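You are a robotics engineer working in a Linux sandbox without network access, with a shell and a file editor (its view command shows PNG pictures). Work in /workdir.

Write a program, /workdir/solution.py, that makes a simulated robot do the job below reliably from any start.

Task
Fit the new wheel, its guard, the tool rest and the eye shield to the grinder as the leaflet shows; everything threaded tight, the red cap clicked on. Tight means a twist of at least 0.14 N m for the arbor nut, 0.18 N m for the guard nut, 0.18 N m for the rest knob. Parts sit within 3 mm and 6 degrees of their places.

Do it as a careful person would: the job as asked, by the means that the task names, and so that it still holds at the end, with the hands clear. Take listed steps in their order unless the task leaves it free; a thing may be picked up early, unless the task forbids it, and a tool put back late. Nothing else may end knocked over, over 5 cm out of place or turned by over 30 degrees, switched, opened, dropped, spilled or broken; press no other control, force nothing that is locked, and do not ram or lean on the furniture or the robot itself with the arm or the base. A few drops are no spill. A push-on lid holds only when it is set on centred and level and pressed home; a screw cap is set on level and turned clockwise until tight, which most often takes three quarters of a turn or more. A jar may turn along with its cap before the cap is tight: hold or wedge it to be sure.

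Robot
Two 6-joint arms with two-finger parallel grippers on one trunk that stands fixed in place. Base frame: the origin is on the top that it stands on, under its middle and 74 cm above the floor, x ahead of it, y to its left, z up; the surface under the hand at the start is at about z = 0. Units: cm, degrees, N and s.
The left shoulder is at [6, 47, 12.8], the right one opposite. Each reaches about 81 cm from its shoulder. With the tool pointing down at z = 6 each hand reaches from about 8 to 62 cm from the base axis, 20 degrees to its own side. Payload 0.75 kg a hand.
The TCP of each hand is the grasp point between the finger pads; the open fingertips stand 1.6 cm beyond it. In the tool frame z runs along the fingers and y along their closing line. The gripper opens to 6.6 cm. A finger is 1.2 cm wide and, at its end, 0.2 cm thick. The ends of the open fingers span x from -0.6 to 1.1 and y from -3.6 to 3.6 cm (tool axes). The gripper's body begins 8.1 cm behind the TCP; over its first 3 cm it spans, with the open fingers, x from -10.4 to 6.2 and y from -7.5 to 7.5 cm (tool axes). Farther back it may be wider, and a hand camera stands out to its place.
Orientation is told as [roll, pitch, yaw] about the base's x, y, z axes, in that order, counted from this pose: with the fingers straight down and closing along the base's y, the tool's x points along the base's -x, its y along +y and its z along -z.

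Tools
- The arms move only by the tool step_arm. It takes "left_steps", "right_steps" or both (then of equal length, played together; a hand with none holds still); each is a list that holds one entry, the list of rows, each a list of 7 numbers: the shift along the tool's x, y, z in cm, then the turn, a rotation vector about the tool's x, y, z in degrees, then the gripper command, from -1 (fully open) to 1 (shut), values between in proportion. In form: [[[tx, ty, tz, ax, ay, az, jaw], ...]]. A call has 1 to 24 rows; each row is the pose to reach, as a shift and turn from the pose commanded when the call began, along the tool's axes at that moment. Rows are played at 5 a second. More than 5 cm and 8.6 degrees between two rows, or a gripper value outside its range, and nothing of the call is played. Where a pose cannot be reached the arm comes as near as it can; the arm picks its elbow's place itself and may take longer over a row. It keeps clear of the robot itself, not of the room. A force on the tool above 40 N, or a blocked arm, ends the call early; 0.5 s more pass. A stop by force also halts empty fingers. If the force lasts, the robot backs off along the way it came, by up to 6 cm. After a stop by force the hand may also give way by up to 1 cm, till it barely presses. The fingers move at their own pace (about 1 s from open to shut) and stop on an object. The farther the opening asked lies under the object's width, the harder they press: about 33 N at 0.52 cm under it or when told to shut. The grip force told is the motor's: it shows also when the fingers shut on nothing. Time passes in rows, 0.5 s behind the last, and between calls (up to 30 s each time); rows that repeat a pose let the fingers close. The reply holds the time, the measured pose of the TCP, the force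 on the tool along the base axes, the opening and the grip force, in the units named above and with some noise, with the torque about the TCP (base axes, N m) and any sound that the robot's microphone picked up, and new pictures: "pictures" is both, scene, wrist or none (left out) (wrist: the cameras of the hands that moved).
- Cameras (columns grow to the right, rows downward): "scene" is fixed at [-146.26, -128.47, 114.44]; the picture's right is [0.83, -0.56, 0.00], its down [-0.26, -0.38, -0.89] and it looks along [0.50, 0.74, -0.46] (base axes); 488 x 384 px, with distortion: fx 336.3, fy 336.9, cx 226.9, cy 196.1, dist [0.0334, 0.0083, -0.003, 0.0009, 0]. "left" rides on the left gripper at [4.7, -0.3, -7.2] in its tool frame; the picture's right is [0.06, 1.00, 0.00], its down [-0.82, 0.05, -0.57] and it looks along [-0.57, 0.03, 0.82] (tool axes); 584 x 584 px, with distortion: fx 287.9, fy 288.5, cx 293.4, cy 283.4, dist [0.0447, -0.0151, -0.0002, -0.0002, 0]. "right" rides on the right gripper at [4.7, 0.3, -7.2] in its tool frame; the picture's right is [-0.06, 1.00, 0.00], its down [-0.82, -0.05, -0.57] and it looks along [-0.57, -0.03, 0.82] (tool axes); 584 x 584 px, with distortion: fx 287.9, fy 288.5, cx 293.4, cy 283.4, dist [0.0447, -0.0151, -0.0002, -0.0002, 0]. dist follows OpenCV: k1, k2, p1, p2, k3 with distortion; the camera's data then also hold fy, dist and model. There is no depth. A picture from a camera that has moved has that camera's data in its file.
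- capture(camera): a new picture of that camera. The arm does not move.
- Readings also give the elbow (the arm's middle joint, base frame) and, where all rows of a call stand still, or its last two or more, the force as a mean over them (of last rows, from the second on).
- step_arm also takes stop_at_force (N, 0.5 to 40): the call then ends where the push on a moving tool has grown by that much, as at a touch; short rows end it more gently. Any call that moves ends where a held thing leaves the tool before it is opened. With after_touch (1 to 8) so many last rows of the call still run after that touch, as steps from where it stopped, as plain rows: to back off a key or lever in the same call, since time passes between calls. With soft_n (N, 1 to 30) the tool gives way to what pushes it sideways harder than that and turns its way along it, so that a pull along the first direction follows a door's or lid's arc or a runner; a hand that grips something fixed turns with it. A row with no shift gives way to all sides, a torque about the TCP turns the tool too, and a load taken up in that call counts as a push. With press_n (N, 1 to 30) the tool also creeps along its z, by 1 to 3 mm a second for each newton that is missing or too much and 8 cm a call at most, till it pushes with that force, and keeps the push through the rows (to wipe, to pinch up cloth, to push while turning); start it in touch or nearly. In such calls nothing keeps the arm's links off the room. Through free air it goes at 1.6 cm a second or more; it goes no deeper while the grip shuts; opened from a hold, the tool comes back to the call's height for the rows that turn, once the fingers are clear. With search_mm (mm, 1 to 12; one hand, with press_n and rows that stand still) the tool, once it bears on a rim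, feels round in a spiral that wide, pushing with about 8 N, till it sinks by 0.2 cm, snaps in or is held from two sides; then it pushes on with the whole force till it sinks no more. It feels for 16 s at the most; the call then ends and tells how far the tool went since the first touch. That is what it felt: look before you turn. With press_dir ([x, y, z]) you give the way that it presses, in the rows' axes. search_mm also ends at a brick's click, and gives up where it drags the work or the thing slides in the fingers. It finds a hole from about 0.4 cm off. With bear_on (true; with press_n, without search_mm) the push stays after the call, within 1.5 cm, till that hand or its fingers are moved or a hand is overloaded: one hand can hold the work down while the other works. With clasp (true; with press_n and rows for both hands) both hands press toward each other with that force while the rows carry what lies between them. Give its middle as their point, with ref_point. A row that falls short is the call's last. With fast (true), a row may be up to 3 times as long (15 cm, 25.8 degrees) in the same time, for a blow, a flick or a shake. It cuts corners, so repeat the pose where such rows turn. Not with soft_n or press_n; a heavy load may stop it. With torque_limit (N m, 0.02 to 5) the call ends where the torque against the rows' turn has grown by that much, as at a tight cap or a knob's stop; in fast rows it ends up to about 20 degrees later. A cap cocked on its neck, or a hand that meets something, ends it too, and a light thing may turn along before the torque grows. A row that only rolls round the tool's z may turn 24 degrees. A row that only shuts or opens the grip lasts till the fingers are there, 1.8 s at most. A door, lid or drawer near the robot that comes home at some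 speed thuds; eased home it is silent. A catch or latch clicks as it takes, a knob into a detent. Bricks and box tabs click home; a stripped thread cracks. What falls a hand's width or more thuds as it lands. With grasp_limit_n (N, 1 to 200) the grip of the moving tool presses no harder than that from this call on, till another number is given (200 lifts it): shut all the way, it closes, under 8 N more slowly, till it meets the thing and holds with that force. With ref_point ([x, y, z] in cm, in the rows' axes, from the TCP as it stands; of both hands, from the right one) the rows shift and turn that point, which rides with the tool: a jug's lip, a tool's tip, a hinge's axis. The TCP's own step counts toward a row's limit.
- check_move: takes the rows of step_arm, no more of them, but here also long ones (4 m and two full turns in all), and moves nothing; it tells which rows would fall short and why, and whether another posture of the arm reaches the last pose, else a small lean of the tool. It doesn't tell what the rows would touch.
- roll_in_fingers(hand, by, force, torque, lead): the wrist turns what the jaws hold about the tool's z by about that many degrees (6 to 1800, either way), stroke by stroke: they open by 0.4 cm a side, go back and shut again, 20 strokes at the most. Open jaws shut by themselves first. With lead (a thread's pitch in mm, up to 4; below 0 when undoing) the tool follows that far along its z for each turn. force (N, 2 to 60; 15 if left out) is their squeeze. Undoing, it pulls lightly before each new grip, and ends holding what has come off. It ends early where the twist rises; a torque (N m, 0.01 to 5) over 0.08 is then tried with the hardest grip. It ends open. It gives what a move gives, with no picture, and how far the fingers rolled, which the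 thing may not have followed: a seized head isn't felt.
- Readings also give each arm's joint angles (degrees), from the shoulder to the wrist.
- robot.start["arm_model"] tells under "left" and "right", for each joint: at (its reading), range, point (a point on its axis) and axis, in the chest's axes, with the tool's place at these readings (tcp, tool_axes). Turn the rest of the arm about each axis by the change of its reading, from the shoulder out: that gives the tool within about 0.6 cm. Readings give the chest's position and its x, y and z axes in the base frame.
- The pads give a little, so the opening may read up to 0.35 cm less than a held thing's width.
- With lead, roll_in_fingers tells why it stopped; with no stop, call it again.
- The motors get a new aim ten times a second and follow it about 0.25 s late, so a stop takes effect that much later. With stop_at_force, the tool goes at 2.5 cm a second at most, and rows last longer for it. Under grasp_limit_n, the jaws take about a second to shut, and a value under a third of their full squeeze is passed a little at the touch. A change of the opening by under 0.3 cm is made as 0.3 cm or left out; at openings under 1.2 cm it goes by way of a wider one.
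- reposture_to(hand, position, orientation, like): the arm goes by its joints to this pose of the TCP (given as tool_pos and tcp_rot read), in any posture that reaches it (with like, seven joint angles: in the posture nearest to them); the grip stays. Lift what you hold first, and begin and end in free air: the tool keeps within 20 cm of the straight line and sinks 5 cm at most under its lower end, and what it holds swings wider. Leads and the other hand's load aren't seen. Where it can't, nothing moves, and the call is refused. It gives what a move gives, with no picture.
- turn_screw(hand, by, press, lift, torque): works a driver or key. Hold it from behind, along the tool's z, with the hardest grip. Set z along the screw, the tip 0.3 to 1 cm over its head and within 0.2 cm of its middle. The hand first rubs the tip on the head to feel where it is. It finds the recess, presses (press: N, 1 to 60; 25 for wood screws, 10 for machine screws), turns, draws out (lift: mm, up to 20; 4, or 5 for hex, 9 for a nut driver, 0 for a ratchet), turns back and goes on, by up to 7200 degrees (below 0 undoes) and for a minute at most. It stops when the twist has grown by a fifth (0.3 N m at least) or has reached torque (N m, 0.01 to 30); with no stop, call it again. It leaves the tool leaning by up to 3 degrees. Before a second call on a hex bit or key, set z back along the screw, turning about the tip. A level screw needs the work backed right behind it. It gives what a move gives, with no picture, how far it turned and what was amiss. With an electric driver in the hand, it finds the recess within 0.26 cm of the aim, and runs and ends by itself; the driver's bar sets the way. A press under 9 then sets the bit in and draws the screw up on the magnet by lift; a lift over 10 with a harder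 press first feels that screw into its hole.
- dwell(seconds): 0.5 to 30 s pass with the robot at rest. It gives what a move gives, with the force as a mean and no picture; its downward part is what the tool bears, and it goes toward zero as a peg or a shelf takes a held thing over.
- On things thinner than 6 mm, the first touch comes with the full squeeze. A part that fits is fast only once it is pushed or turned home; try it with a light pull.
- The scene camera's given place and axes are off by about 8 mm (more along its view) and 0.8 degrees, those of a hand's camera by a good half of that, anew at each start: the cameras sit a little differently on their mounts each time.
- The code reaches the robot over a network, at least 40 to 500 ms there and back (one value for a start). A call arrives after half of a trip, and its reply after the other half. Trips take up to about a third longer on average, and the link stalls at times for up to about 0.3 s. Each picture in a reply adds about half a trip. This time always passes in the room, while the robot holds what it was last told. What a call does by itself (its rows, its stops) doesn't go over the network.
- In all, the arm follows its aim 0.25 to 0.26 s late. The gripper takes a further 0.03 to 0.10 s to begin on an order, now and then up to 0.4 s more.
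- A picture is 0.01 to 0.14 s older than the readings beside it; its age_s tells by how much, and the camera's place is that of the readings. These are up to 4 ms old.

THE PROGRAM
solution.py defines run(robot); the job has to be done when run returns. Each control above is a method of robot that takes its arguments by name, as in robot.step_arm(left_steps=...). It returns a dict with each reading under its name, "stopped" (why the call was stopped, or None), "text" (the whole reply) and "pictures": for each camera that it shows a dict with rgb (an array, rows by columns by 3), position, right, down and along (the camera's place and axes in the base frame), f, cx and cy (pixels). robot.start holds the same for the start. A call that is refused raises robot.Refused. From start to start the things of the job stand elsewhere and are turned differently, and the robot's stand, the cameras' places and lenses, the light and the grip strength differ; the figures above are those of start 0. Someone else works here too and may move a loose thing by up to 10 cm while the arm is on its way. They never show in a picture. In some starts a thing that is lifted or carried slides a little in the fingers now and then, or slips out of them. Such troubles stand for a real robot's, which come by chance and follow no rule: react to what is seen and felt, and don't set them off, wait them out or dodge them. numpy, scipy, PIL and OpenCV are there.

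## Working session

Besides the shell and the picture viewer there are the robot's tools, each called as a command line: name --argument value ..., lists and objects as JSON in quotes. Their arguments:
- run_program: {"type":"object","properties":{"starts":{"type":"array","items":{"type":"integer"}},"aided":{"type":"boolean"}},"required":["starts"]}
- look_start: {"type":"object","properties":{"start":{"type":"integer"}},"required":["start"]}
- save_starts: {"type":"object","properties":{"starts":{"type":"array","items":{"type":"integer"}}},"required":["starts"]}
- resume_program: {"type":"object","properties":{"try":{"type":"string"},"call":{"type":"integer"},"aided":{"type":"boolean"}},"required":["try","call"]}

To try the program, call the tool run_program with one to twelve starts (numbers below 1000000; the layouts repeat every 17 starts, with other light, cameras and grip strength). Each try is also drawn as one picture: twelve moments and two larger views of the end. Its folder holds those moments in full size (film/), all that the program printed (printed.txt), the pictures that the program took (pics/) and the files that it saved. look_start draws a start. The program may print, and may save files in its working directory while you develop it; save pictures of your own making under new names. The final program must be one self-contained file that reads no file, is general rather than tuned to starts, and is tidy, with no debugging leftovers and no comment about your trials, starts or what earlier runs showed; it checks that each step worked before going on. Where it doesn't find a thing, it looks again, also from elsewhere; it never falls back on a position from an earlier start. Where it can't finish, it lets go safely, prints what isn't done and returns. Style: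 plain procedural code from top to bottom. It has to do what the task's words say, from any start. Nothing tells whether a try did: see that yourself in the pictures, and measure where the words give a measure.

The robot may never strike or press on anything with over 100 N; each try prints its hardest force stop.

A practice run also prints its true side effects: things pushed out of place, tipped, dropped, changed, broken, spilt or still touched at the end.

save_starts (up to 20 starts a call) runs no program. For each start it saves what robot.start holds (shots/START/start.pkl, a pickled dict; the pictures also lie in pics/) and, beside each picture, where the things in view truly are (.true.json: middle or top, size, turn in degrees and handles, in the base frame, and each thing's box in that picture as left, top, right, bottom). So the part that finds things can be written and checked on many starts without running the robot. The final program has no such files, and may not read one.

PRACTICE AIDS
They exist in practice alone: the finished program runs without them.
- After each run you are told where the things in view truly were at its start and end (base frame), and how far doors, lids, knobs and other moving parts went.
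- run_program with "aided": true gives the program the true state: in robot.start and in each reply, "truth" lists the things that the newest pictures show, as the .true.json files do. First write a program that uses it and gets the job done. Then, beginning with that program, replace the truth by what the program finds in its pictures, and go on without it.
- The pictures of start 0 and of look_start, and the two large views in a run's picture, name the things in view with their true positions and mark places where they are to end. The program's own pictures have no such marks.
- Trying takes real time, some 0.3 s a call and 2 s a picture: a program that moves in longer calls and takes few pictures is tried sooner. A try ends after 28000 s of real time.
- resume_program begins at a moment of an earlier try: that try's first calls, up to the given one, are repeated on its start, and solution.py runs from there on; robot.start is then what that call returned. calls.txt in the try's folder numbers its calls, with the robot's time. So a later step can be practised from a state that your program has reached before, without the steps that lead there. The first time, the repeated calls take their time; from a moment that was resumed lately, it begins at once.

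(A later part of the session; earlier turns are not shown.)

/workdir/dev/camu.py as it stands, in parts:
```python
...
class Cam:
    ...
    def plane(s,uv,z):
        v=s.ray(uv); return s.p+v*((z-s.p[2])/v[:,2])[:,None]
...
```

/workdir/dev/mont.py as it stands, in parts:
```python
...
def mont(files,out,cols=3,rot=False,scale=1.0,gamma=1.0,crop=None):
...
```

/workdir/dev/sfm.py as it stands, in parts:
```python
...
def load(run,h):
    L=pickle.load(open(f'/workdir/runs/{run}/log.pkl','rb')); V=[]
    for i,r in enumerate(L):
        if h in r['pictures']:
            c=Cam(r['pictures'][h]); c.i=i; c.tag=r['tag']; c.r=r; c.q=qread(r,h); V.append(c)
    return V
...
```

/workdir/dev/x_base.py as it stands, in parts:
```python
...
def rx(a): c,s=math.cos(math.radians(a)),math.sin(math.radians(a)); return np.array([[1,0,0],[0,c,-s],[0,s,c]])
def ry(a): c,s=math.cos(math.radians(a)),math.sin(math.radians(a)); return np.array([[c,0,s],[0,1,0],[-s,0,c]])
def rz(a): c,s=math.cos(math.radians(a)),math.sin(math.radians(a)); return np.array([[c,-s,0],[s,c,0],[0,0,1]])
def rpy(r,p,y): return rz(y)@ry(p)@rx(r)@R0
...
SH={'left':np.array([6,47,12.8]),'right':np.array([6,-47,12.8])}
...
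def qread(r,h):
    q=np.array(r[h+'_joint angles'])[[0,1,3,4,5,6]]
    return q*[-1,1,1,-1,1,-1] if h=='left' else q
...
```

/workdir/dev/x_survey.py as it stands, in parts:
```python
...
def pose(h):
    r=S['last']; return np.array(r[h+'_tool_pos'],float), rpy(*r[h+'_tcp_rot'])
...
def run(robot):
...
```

View /tmp/m1.png

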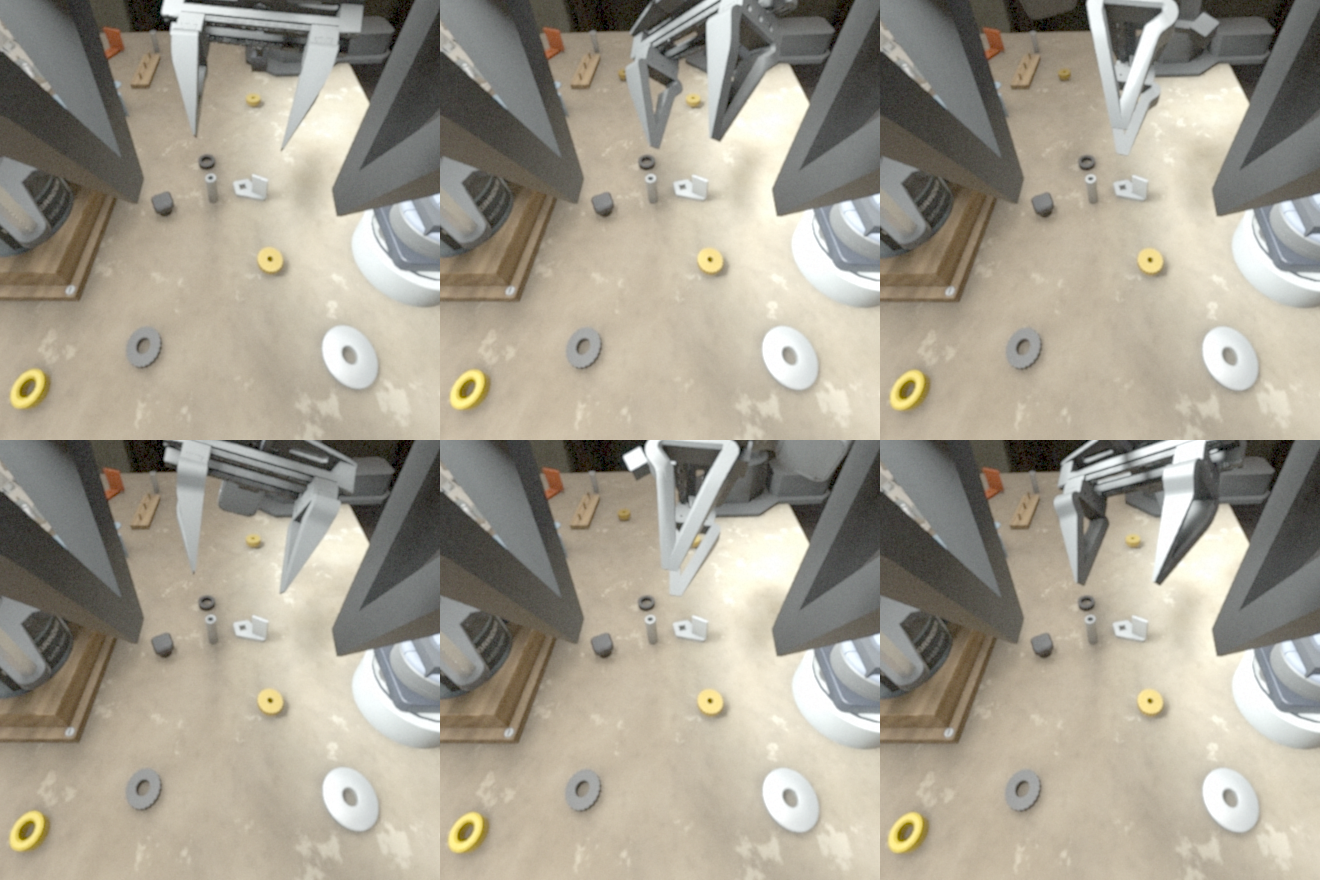

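View /tmp/m2.png

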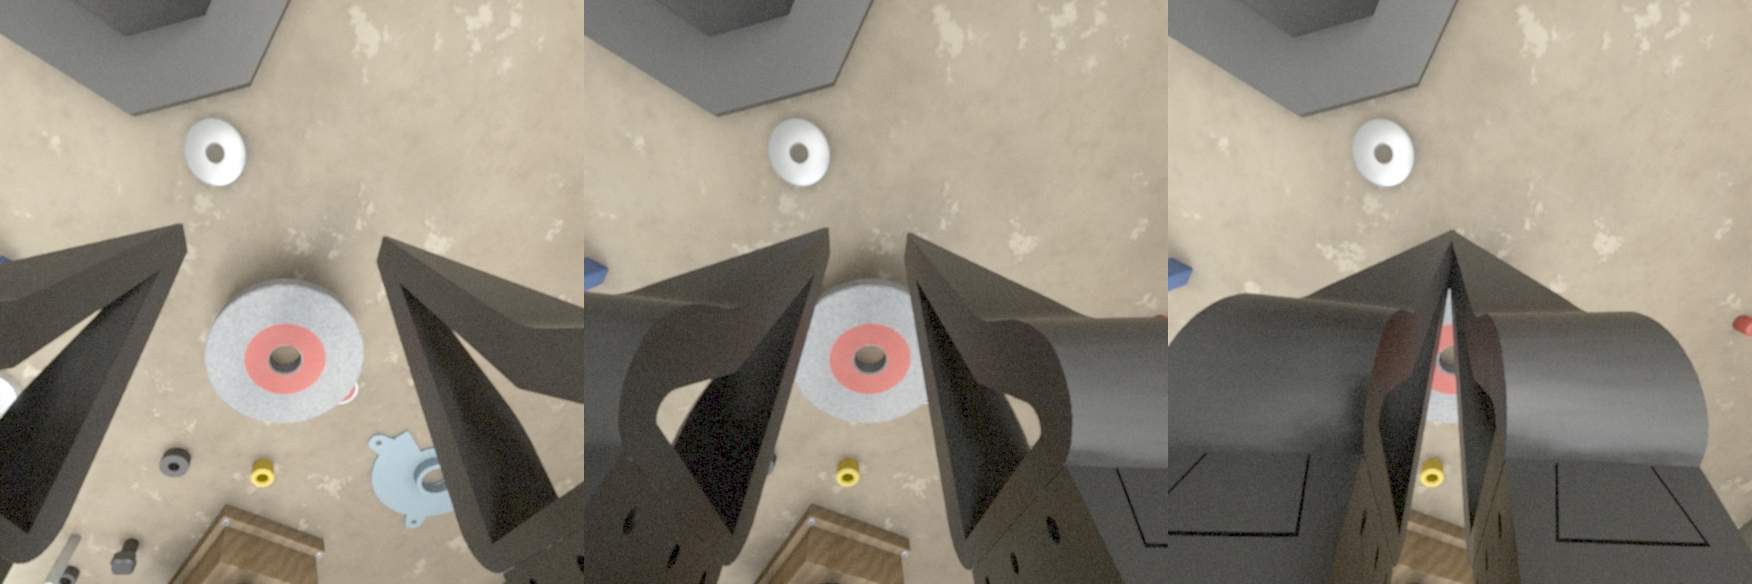

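```bash
cd /workdir
mkdir -p src; cat > dev/data.py <<'EOF'
import pickle,glob,json,numpy as np
def runof(s): return f'/workdir/runs/005_start{s}' if s<12 else f'/workdir/runs/006_start{s}'
def log(s): return pickle.load(open(runof(s)+'/log.pkl','rb'))
def truth(L):
    T={}
    for r in L:
        for t in r.get('truth',[]): T[(t['name'],tuple(t['centre']))]=t
    return list(T.values())
EOF
cat > /tmp/t.py <<'EOF'
exec(open('/workdir/dev/x_base.py').read())
import sys; sys.path.insert(0,'dev')
from data import *
from scipy.optimize import least_squares
D=[];C={'left':[],'right':[]}; TT={}
for s in range(17):
    L=log(s); TT[s]=truth(L)
    for r in L:
        for h in SH:
            D.append((h,qread(r,h),np.array(r[h+'_tool_pos']),rpy(*r[h+'_tcp_rot'])))
            if h in r['pictures']: c=r['pictures'][h]; R=D[-1][3]; C[h].append(np.r_[R.T@(c['position']-D[-1][2]),R.T@c['right'],R.T@c['along']])
pickle.dump(TT,open('dev/truth.pkl','wb'))
def f(x):
    o=[]
    for h,q,p,Rm in D:
        R1=rz(q[0]); e=SH[h]+[x[0],x[1]*(1 if h=='left' else -1),x[2]]+R1@ry(q[1])@[x[3],0,x[4]]; R3=R1@ry(q[1]+q[2]-90); w=e+R3@[x[5],0,0]
        R=R3@rx(q[3])@ry(q[4])@rx(q[5])@M; o.append(w+R@x[6:9]-p)
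    return np.ravel(o)
r=least_squares(f,[0,0,0,5.955,30,30,0,0,20]); np.set_printoptions(precision=4); print(r.x,r.fun.std())
for h in C: print(h,np.mean(C[h],0),np.std(C[h],0))
from collections import Counter
for s in TT: print(s,len(TT[s]),end=' | ')
print(Counter(t['name'] for s in TT for t in TT[s]))
print({t['name']:t['size'] for s in TT for t in TT[s]})
for s in TT: print(s,[(t['centre'],t['yaw']) for t in TT[s] if 'leaflet' in t['name'] or 'grinder' in t['name'] or 'swivel' in t['name']])
EOF
python3 /tmp/t.py
```

```text
Traceback (most recent call last):
  File "/tmp/t.py", line 10, in <module>
    D.append((h,qread(r,h),np.array(r[h+'_tool_pos']),rpy(*r[h+'_tcp_rot'])))
                ~~~~~^^^^^
  File "<string>", line 27, in qread
KeyError: 'left_joint angles'
```

```bash
cd /workdir; sed -i "s/^        for h in SH:$/        for h in SH if 'left_joint angles' in r else []:/" /tmp/t.py; python3 /tmp/t.py; python3 -c "
import sys; sys.path.insert(0,'dev')
from data import *
L=log(15); print([r for r in L if r['tag']=='other'][0].keys(), [r for r in L if r['tag']=='other'][0]['text'])"
```

```text
[ 0.0042 -0.0001  0.0086  5.9561 29.9987 29.9969 -0.0061  0.0008 19.979 ] 0.022932916599138042
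left [ 4.732  -0.2901 -7.2068  0.0598  0.9982 -0.0001 -0.5741  0.0344  0.818 ] [0.0827 0.0829 0.0198 0.0012 0.0001 0.0011 0.0009 0.0012 0.0006]
right [ 4.7534  0.2903 -7.1409 -0.0599  0.9982  0.0001 -0.5741 -0.0345  0.8181] [0.0361 0.0336 0.0151 0.0012 0.0001 0.0012 0.0009 0.0013 0.0006]
0 24 | 1 22 | 2 24 | 3 25 | 4 23 | 5 23 | 6 24 | 7 21 | 8 25 | 9 23 | 10 25 | 11 24 | 12 24 | 13 22 | 14 25 | 15 25 | 16 26 | Counter({'guard sleeve': 51, 'guard nut': 51, 'wheel flange': 34, 'guard back': 17, 'shaft collar': 17, 'wheel bush': 17, 'new grinding wheel': 17, 'guard hood': 17, 'tool rest': 17, 'spark guard': 17, 'eye shield': 17, 'arbor nut': 17, 'rest knob': 17, 'motor bearing': 17, 'peg board': 16, 'post cap': 16, 'wheel block': 16, 'wheel end leaflet': 15, 'swivel head': 12, 'fork side': 6, 'foam tyre': 1})
{'guard back': [16.9, 14.6, 1.3], 'shaft collar': [2.5, 2.5, 1.0], 'wheel flange': [4.4, 4.4, 0.8], 'wheel bush': [2.5, 2.5, 1.6], 'new grinding wheel': [12.5, 12.5, 1.6], 'guard sleeve': [1.3, 1.3, 4.5], 'guard hood': [16.9, 14.6, 6.1], 'tool rest': [5.7, 4.3, 5.2], 'spark guard': [3.6, 3.6, 4.2], 'eye shield': [5.6, 6.5, 4.8], 'arbor nut': [3.0, 3.0, 1.2], 'guard nut': [2.6, 2.6, 1.6], 'peg board': [12.0, 3.6, 2.8], 'wheel end leaflet': [42.0, 19.3, 26.5], 'post cap': [1.7, 1.7, 1.4], 'rest knob': [3.0, 3.0, 2.5], 'motor bearing': [3.5, 3.5, 1.1], 'wheel block': [7.2, 7.2, 3.0], 'swivel head': [7.5, 8.1, 6.6], 'fork side': [15.0, 8.2, 0.8], 'foam tyre': [17.0, 17.0, 3.8]}
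0 [([64.0, -30.6, 13.3], -90.0), ([40.0, 69.5, 3.3], -90.0)]
1 [([40.0, 49.5, 3.3], -90.0)]
2 [([58.9, -26.0, 13.3], -90.0), ([35.0, 74.5, 3.3], -90.0)]
3 [([64.9, -35.1, 13.3], -89.0), ([40.0, 69.5, 3.3], -90.0)]
4 [([63.9, -31.0, 13.3], -90.0)]
5 [([58.9, -26.0, 13.3], -90.0)]
6 [([58.9, -26.0, 13.3], -90.0), ([35.0, 74.4, 3.3], -90.0)]
7 []
8 [([64.4, -35.5, 13.3], -91.0), ([40.0, 69.4, 3.3], -90.0)]
9 [([59.3, -26.3, 13.3], -90.0)]
10 [([64.1, -26.1, 13.3], -90.0), ([40.0, 74.5, 3.3], -90.0)]
11 [([59.0, -35.2, 13.3], -90.0), ([35.0, 64.5, 3.3], -90.0)]
12 [([59.0, -29.5, 13.3], -87.0), ([35.0, 74.4, 3.3], -90.0)]
13 [([59.5, -27.4, 13.3], -90.0)]
14 [([59.3, -35.2, 13.3], -89.0), ([35.0, 64.4, 3.3], -90.0)]
15 [([64.2, -36.6, 13.3], -89.0), ([40.0, 69.5, 3.3], -90.0)]
16 [([64.9, -30.6, 13.3], -91.0), ([40.0, 69.4, 3.3], -90.0)]
dict_keys(['stopped', 'text', 'taken', 'truth', 'pictures', 'cmd', 'tag', 'jaw']) taken
```

```bash
cd /workdir; cat > src/s1_kin.py <<'EOF'
"""Fits wheel, guard, tool rest and eye shield to a bench grinder with two arms.

The arms first look the bench over and calibrate themselves on what they see. Then each part of
the leaflet is found, picked up, measured in the fingers, set on its pin and checked in place.
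Lengths are in cm, angles in degrees. A pose is a pair (position, rotation matrix) in the base frame.
"""
import math
import re

import cv2
import numpy as np
from scipy.spatial.transform import Rotation

cv2.setNumThreads(1)

# ----------------------------------------------------------------------------- geometry of the arms

HANDS = ('left', 'right')
SHOULDER = {'left': np.array([6., 47., 12.81]), 'right': np.array([6., -47., 12.81])}
ELBOW_OFFSET, UPPER_ARM, FOREARM, HAND_LENGTH = 5.955, 30., 30., 19.98
JOINT_MIN = np.array([-175., -104., 2., -175., -105., -175.])
JOINT_MAX = np.array([175., 70., 178., 175., 126., 175.])
TOOL_DOWN = np.diag([-1., 1., -1.])
WRIST_TO_TOOL = np.array([[0., 0., 1.], [0., 1., 0.], [-1., 0., 0.]])
UP = np.array([0., 0., 1.])
OPEN = 6.6

# Joint offsets (6), shift (3) and turn (3) of the camera on its mount, per arm; found anew in each run.
calibration = {hand: np.zeros(12) for hand in HANDS}


def rot_x(angle):
    c, s = math.cos(math.radians(angle)), math.sin(math.radians(angle))
    return np.array([[1., 0., 0.], [0., c, -s], [0., s, c]])


def rot_y(angle):
    c, s = math.cos(math.radians(angle)), math.sin(math.radians(angle))
    return np.array([[c, 0., s], [0., 1., 0.], [-s, 0., c]])


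def rot_z(angle):
    c, s = math.cos(math.radians(angle)), math.sin(math.radians(angle))
    return np.array([[c, -s, 0.], [s, c, 0.], [0., 0., 1.]])


def rot_vec(vector):
    return cv2.Rodrigues(np.radians(np.asarray(vector, float)))[0]


def vec_of(rotation):
    return Rotation.from_matrix(rotation).as_rotvec(degrees=True)


def wrap(angle):
    return (angle + 180.) % 360. - 180.


def heading(vector):
    return math.degrees(math.atan2(vector[1], vector[0]))


def norm(vector):
    return float(np.linalg.norm(vector))


def compose(a, b):
    return a[0] + a[1] @ b[0], a[1] @ b[1]


def invert(a):
    return -a[1].T @ a[0], a[1].T


def shifted(pose, by):
    return pose[0] + np.asarray(by, float), pose[1]


def upright(x, y, z=0., yaw=0.):
    return np.array([x, y, z], float), rot_z(yaw)


def yaw_of(pose):
    return heading(pose[1][:, 0])


def lean_of(pose):
    return math.degrees(math.acos(min(1., pose[1][2, 2])))


def tool_axes(azimuth, tilt):
    """Fingers closing level, leaning from straight down by tilt toward the azimuth."""
    return rot_z(azimuth) @ rot_y(-tilt) @ TOOL_DOWN


def arm_points(hand, q):
    """Elbow, wrist and tool pose for the six joint angles."""
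    waist = rot_z(q[0])
    elbow = SHOULDER[hand] + waist @ rot_y(q[1]) @ (ELBOW_OFFSET, 0., UPPER_ARM)
    forearm = waist @ rot_y(q[1] + q[2] - 90.)
    wrist = elbow + FOREARM * forearm[:, 0]
    axes = forearm @ rot_x(q[3]) @ rot_y(q[4]) @ rot_x(q[5]) @ WRIST_TO_TOOL
    return elbow, wrist, (wrist + HAND_LENGTH * axes[:, 2], axes)


def forward(hand, q):
    return arm_points(hand, q)[2]


def inverse(hand, pose):
    """Joint angles for a tool pose, elbow up and wrist unflipped; None if it is too far."""
    wrist = pose[0] - HAND_LENGTH * pose[1][:, 2] - SHOULDER[hand]
    upper = math.hypot(ELBOW_OFFSET, UPPER_ARM)
    cosine = (wrist @ wrist - upper ** 2 - FOREARM ** 2) / (2 * upper * FOREARM)
    if abs(cosine) > 1:
        return None
    bend, offset = math.acos(cosine), math.atan2(ELBOW_OFFSET, UPPER_ARM)
    q1 = heading(wrist)
    q2 = math.degrees(math.atan2(math.hypot(wrist[0], wrist[1]), wrist[2]) - offset
                      - math.atan2(FOREARM * math.sin(bend), upper + FOREARM * cosine))
    q3 = math.degrees(bend + offset)
    w = (rot_z(q1) @ rot_y(q2 + q3 - 90.)).T @ pose[1] @ WRIST_TO_TOOL.T
    return np.array([q1, q2, q3, math.degrees(math.atan2(w[1, 0], -w[2, 0])),
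                     math.degrees(math.acos(max(-1., min(1., w[0, 0])))), math.degrees(math.atan2(w[0, 1], w[0, 2]))])


def jacobian(hand, q):
    """Tool shift (cm) and turn (degrees), in base axes, for a degree of each joint."""
    elbow, wrist, (tcp, axes) = arm_points(hand, q)
    across = rot_z(q[0])[:, 1]
    forearm = rot_z(q[0]) @ rot_y(q[1] + q[2] - 90.) @ rot_x(q[3])
    turn = np.array([UP, across, across, forearm[:, 0], forearm[:, 1], axes[:, 2]])
    lever = tcp - np.array([SHOULDER[hand], SHOULDER[hand], elbow, wrist, wrist, wrist])
    return np.vstack([np.radians(np.cross(turn, lever)).T, turn.T])


def pose_error(goal, pose):
    return np.r_[goal[0] - pose[0], vec_of(goal[1] @ pose[1].T)]


def read_joints(reply, hand):
    """The motors' angles, sharpened with the finer reading of the tool's position."""
    q = np.array(reply[hand + '_joint angles'], float)[[0, 1, 3, 4, 5, 6]]
    if hand == 'left':
        q = q * (-1, 1, 1, -1, 1, -1)
    roll, pitch, yaw = reply[hand + '_tcp_rot']
    told = np.array(reply[hand + '_tool_pos'], float), rot_z(yaw) @ rot_y(pitch) @ rot_x(roll) @ TOOL_DOWN
    weight = 1 / np.array([.012, .012, .012, .06, .06, .06])
    system = np.vstack([jacobian(hand, q) * weight[:, None], np.eye(6) / .035])
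    return q + np.linalg.lstsq(system, np.r_[pose_error(told, forward(hand, q)) * weight, np.zeros(6)], rcond=None)[0]


def camera_mount(hand, errors):
    """Pose of a hand's camera in its tool frame."""
    side = 1. if hand == 'right' else -1.
    axes = rot_z(3.43 * side) @ rot_y(-35.11) @ rot_z(90.)
    return np.array([4.73, .29 * side, -7.17]) + errors[6:9], axes @ rot_vec(errors[9:12])


def true_tool(hand, q, errors=None):
    return forward(hand, q + (calibration[hand] if errors is None else errors)[:6])


def true_camera(hand, q, errors=None):
    errors = calibration[hand] if errors is None else errors
    return compose(true_tool(hand, q, errors), camera_mount(hand, errors))


EOF
cat > src/s3_cam.py <<'EOF'
# ----------------------------------------------------------------------------- pictures

def make_view(reply, hand, picture):
    """A hand camera's picture with its lens, the arm's state and the camera's true pose."""
    q = read_joints(reply, hand)
    view = {'hand': hand, 'q': q, 'opening': float(reply[hand + '_gripper_width']), 'rgb': np.asarray(picture['rgb'], np.uint8),
            'focal': np.array([picture['f'], picture.get('fy', picture['f'])], float),
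            'centre': np.array([picture['cx'], picture['cy']], float),
            'dist': np.array(picture.get('dist', np.zeros(5)), float)}
    pose_view(view)
    return view


def pose_view(view):
    view['tool'] = true_tool(view['hand'], view['q'])
    view['pose'] = true_camera(view['hand'], view['q'])


def to_pixels(view, local):
    """Pixels of points given in the camera's frame; points behind it land far outside the picture."""
    depth = np.maximum(local[..., 2], .3)
    x, y = np.clip(local[..., 0] / depth, -1.6, 1.6), np.clip(local[..., 1] / depth, -1.6, 1.6)
    k1, k2, p1, p2, k3 = view['dist']
    r2 = np.minimum(x * x + y * y, 2.3)
    gain = 1 + r2 * (k1 + r2 * (k2 + r2 * k3))
    pixels = np.stack([x * gain + 2 * p1 * x * y + p2 * (r2 + 2 * x * x), y * gain + p1 * (r2 + 2 * y * y) + 2 * p2 * x * y], -1)
    return np.where(local[..., 2:] > .3, pixels * view['focal'] + view['centre'], -999.)


def project(view, points):
    return to_pixels(view, (np.asarray(points, float) - view['pose'][0]) @ view['pose'][1])


def local_rays(view, pixels):
    lens = np.array([[view['focal'][0], 0, view['centre'][0]], [0, view['focal'][1], view['centre'][1]], [0, 0, 1.]])
    flat = cv2.undistortPoints(np.asarray(pixels, float).reshape(-1, 1, 2), lens, view['dist']).reshape(-1, 2)
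    return np.c_[flat, np.ones(len(flat))]


def hit_level(camera, rays, height):
    """Where rays of a camera, given in its own frame, meet a level plane."""
    rays = rays @ camera[1].T
    return camera[0] + rays * ((height - camera[0][2]) / np.minimum(rays[:, 2], -1e-3))[:, None]


def in_picture(view, pixels, margin=4):
    rows, columns = view['rgb'].shape[:2]
    return ((pixels[..., 0] > margin) & (pixels[..., 0] < columns - 1 - margin)
            & (pixels[..., 1] > margin) & (pixels[..., 1] < rows - 1 - margin))


def sample(image, pixels, mode=cv2.INTER_LINEAR):
    """Values of an image at a two-dimensional array of pixels."""
    return cv2.remap(image, np.ascontiguousarray(pixels, np.float32), None, mode, borderMode=cv2.BORDER_CONSTANT)


def level_grid(low, high, step, height):
    x, y = np.meshgrid(np.arange(low[0], high[0], step, dtype=np.float32), np.arange(low[1], high[1], step, dtype=np.float32))
    return np.dstack([x, y, np.full_like(x, height)])


EOF
cat > dev/load.py <<'EOF'
import sys,glob,pickle,time
sys.path.insert(0,'/workdir/dev')
for _f in sorted(glob.glob('/workdir/src/s*.py')): exec(compile(open(_f).read(),_f,'exec'))
np.set_printoptions(precision=2,suppress=True,linewidth=200)
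from data import log as loadlog, runof
from mont import mont
TRUTH=pickle.load(open('/workdir/dev/truth.pkl','rb'))
def views_of(L,tags=None):
    V=[]; last=None
    for i,r in enumerate(L):
        if 'left_joint angles' in r: last=r
        for h in HANDS:
            if h in r['pictures'] and (tags is None or r['tag'] in tags):
                v=make_view(last,h,r['pictures'][h]); v['tag']=r['tag']; v['i']=i; V.append(v)
    return V
def bgr(v): return v['rgb'][...,::-1].copy()
EOF
cat > /tmp/t.py <<'EOF'
exec(open('/workdir/dev/load.py').read())
np.set_printoptions(precision=4)
print(camera_mount('right',np.zeros(12))[1].T)
ims=[]
for s in (3,9,10):
    V=views_of(loadlog(s))
    for v in (V[4],V[9]):
        f=cv2.GaussianBlur(v['rgb'].astype(np.float32),(0,0),1.0)+6; l=np.log(f)
        a=l[...,0]-l[...,2]; b=l[...,1]-(l[...,0]+l[...,2])/2
        print(s,v['hand'],np.percentile(a[:220],[10,25,50,75,90]),np.percentile(b[:220],[10,25,50,75,90]))
        a0=np.median(a[:220]); b0=np.median(b[:220])
        ims.append(np.vstack([bgr(v)[:400],np.dstack([128-(a-a0)*250-(b-b0)*250,128+(b-b0)*500,128+(a-a0)*250-(b-b0)*250]).clip(0,255).astype(np.uint8)[:400]]))
mont(ims,'/tmp/m1.png',cols=3,scale=.8)
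EOF
python3 /tmp/t.py
```

```text
[[-0.0598  0.9982  0.    ]
 [-0.8166 -0.0489 -0.5751]
 [-0.5741 -0.0344  0.818 ]]
3 left [-0.2576  0.3055  0.338   0.3524  0.3656] [0.0028 0.0096 0.0148 0.0199 0.025 ]
3 right [0.1081 0.1194 0.1431 0.3693 0.3814] [-0.0112 -0.0075 -0.0001  0.0239  0.0273]
9 left [-0.0164  0.2239  0.572   0.594   0.6152] [-0.0133  0.0066  0.0171  0.0251  0.0324]
9 right [0.2789 0.2944 0.3231 0.5646 0.5845] [-0.0138 -0.0087 -0.0019  0.0207  0.0267]
10 left [-0.209   0.3152  0.399   0.4139  0.4298] [0.0193 0.0409 0.0441 0.0469 0.0503]
10 right [0.2051 0.2195 0.2547 0.5111 0.5292] [-0.0046  0.0025  0.0138  0.0343  0.0411]
```

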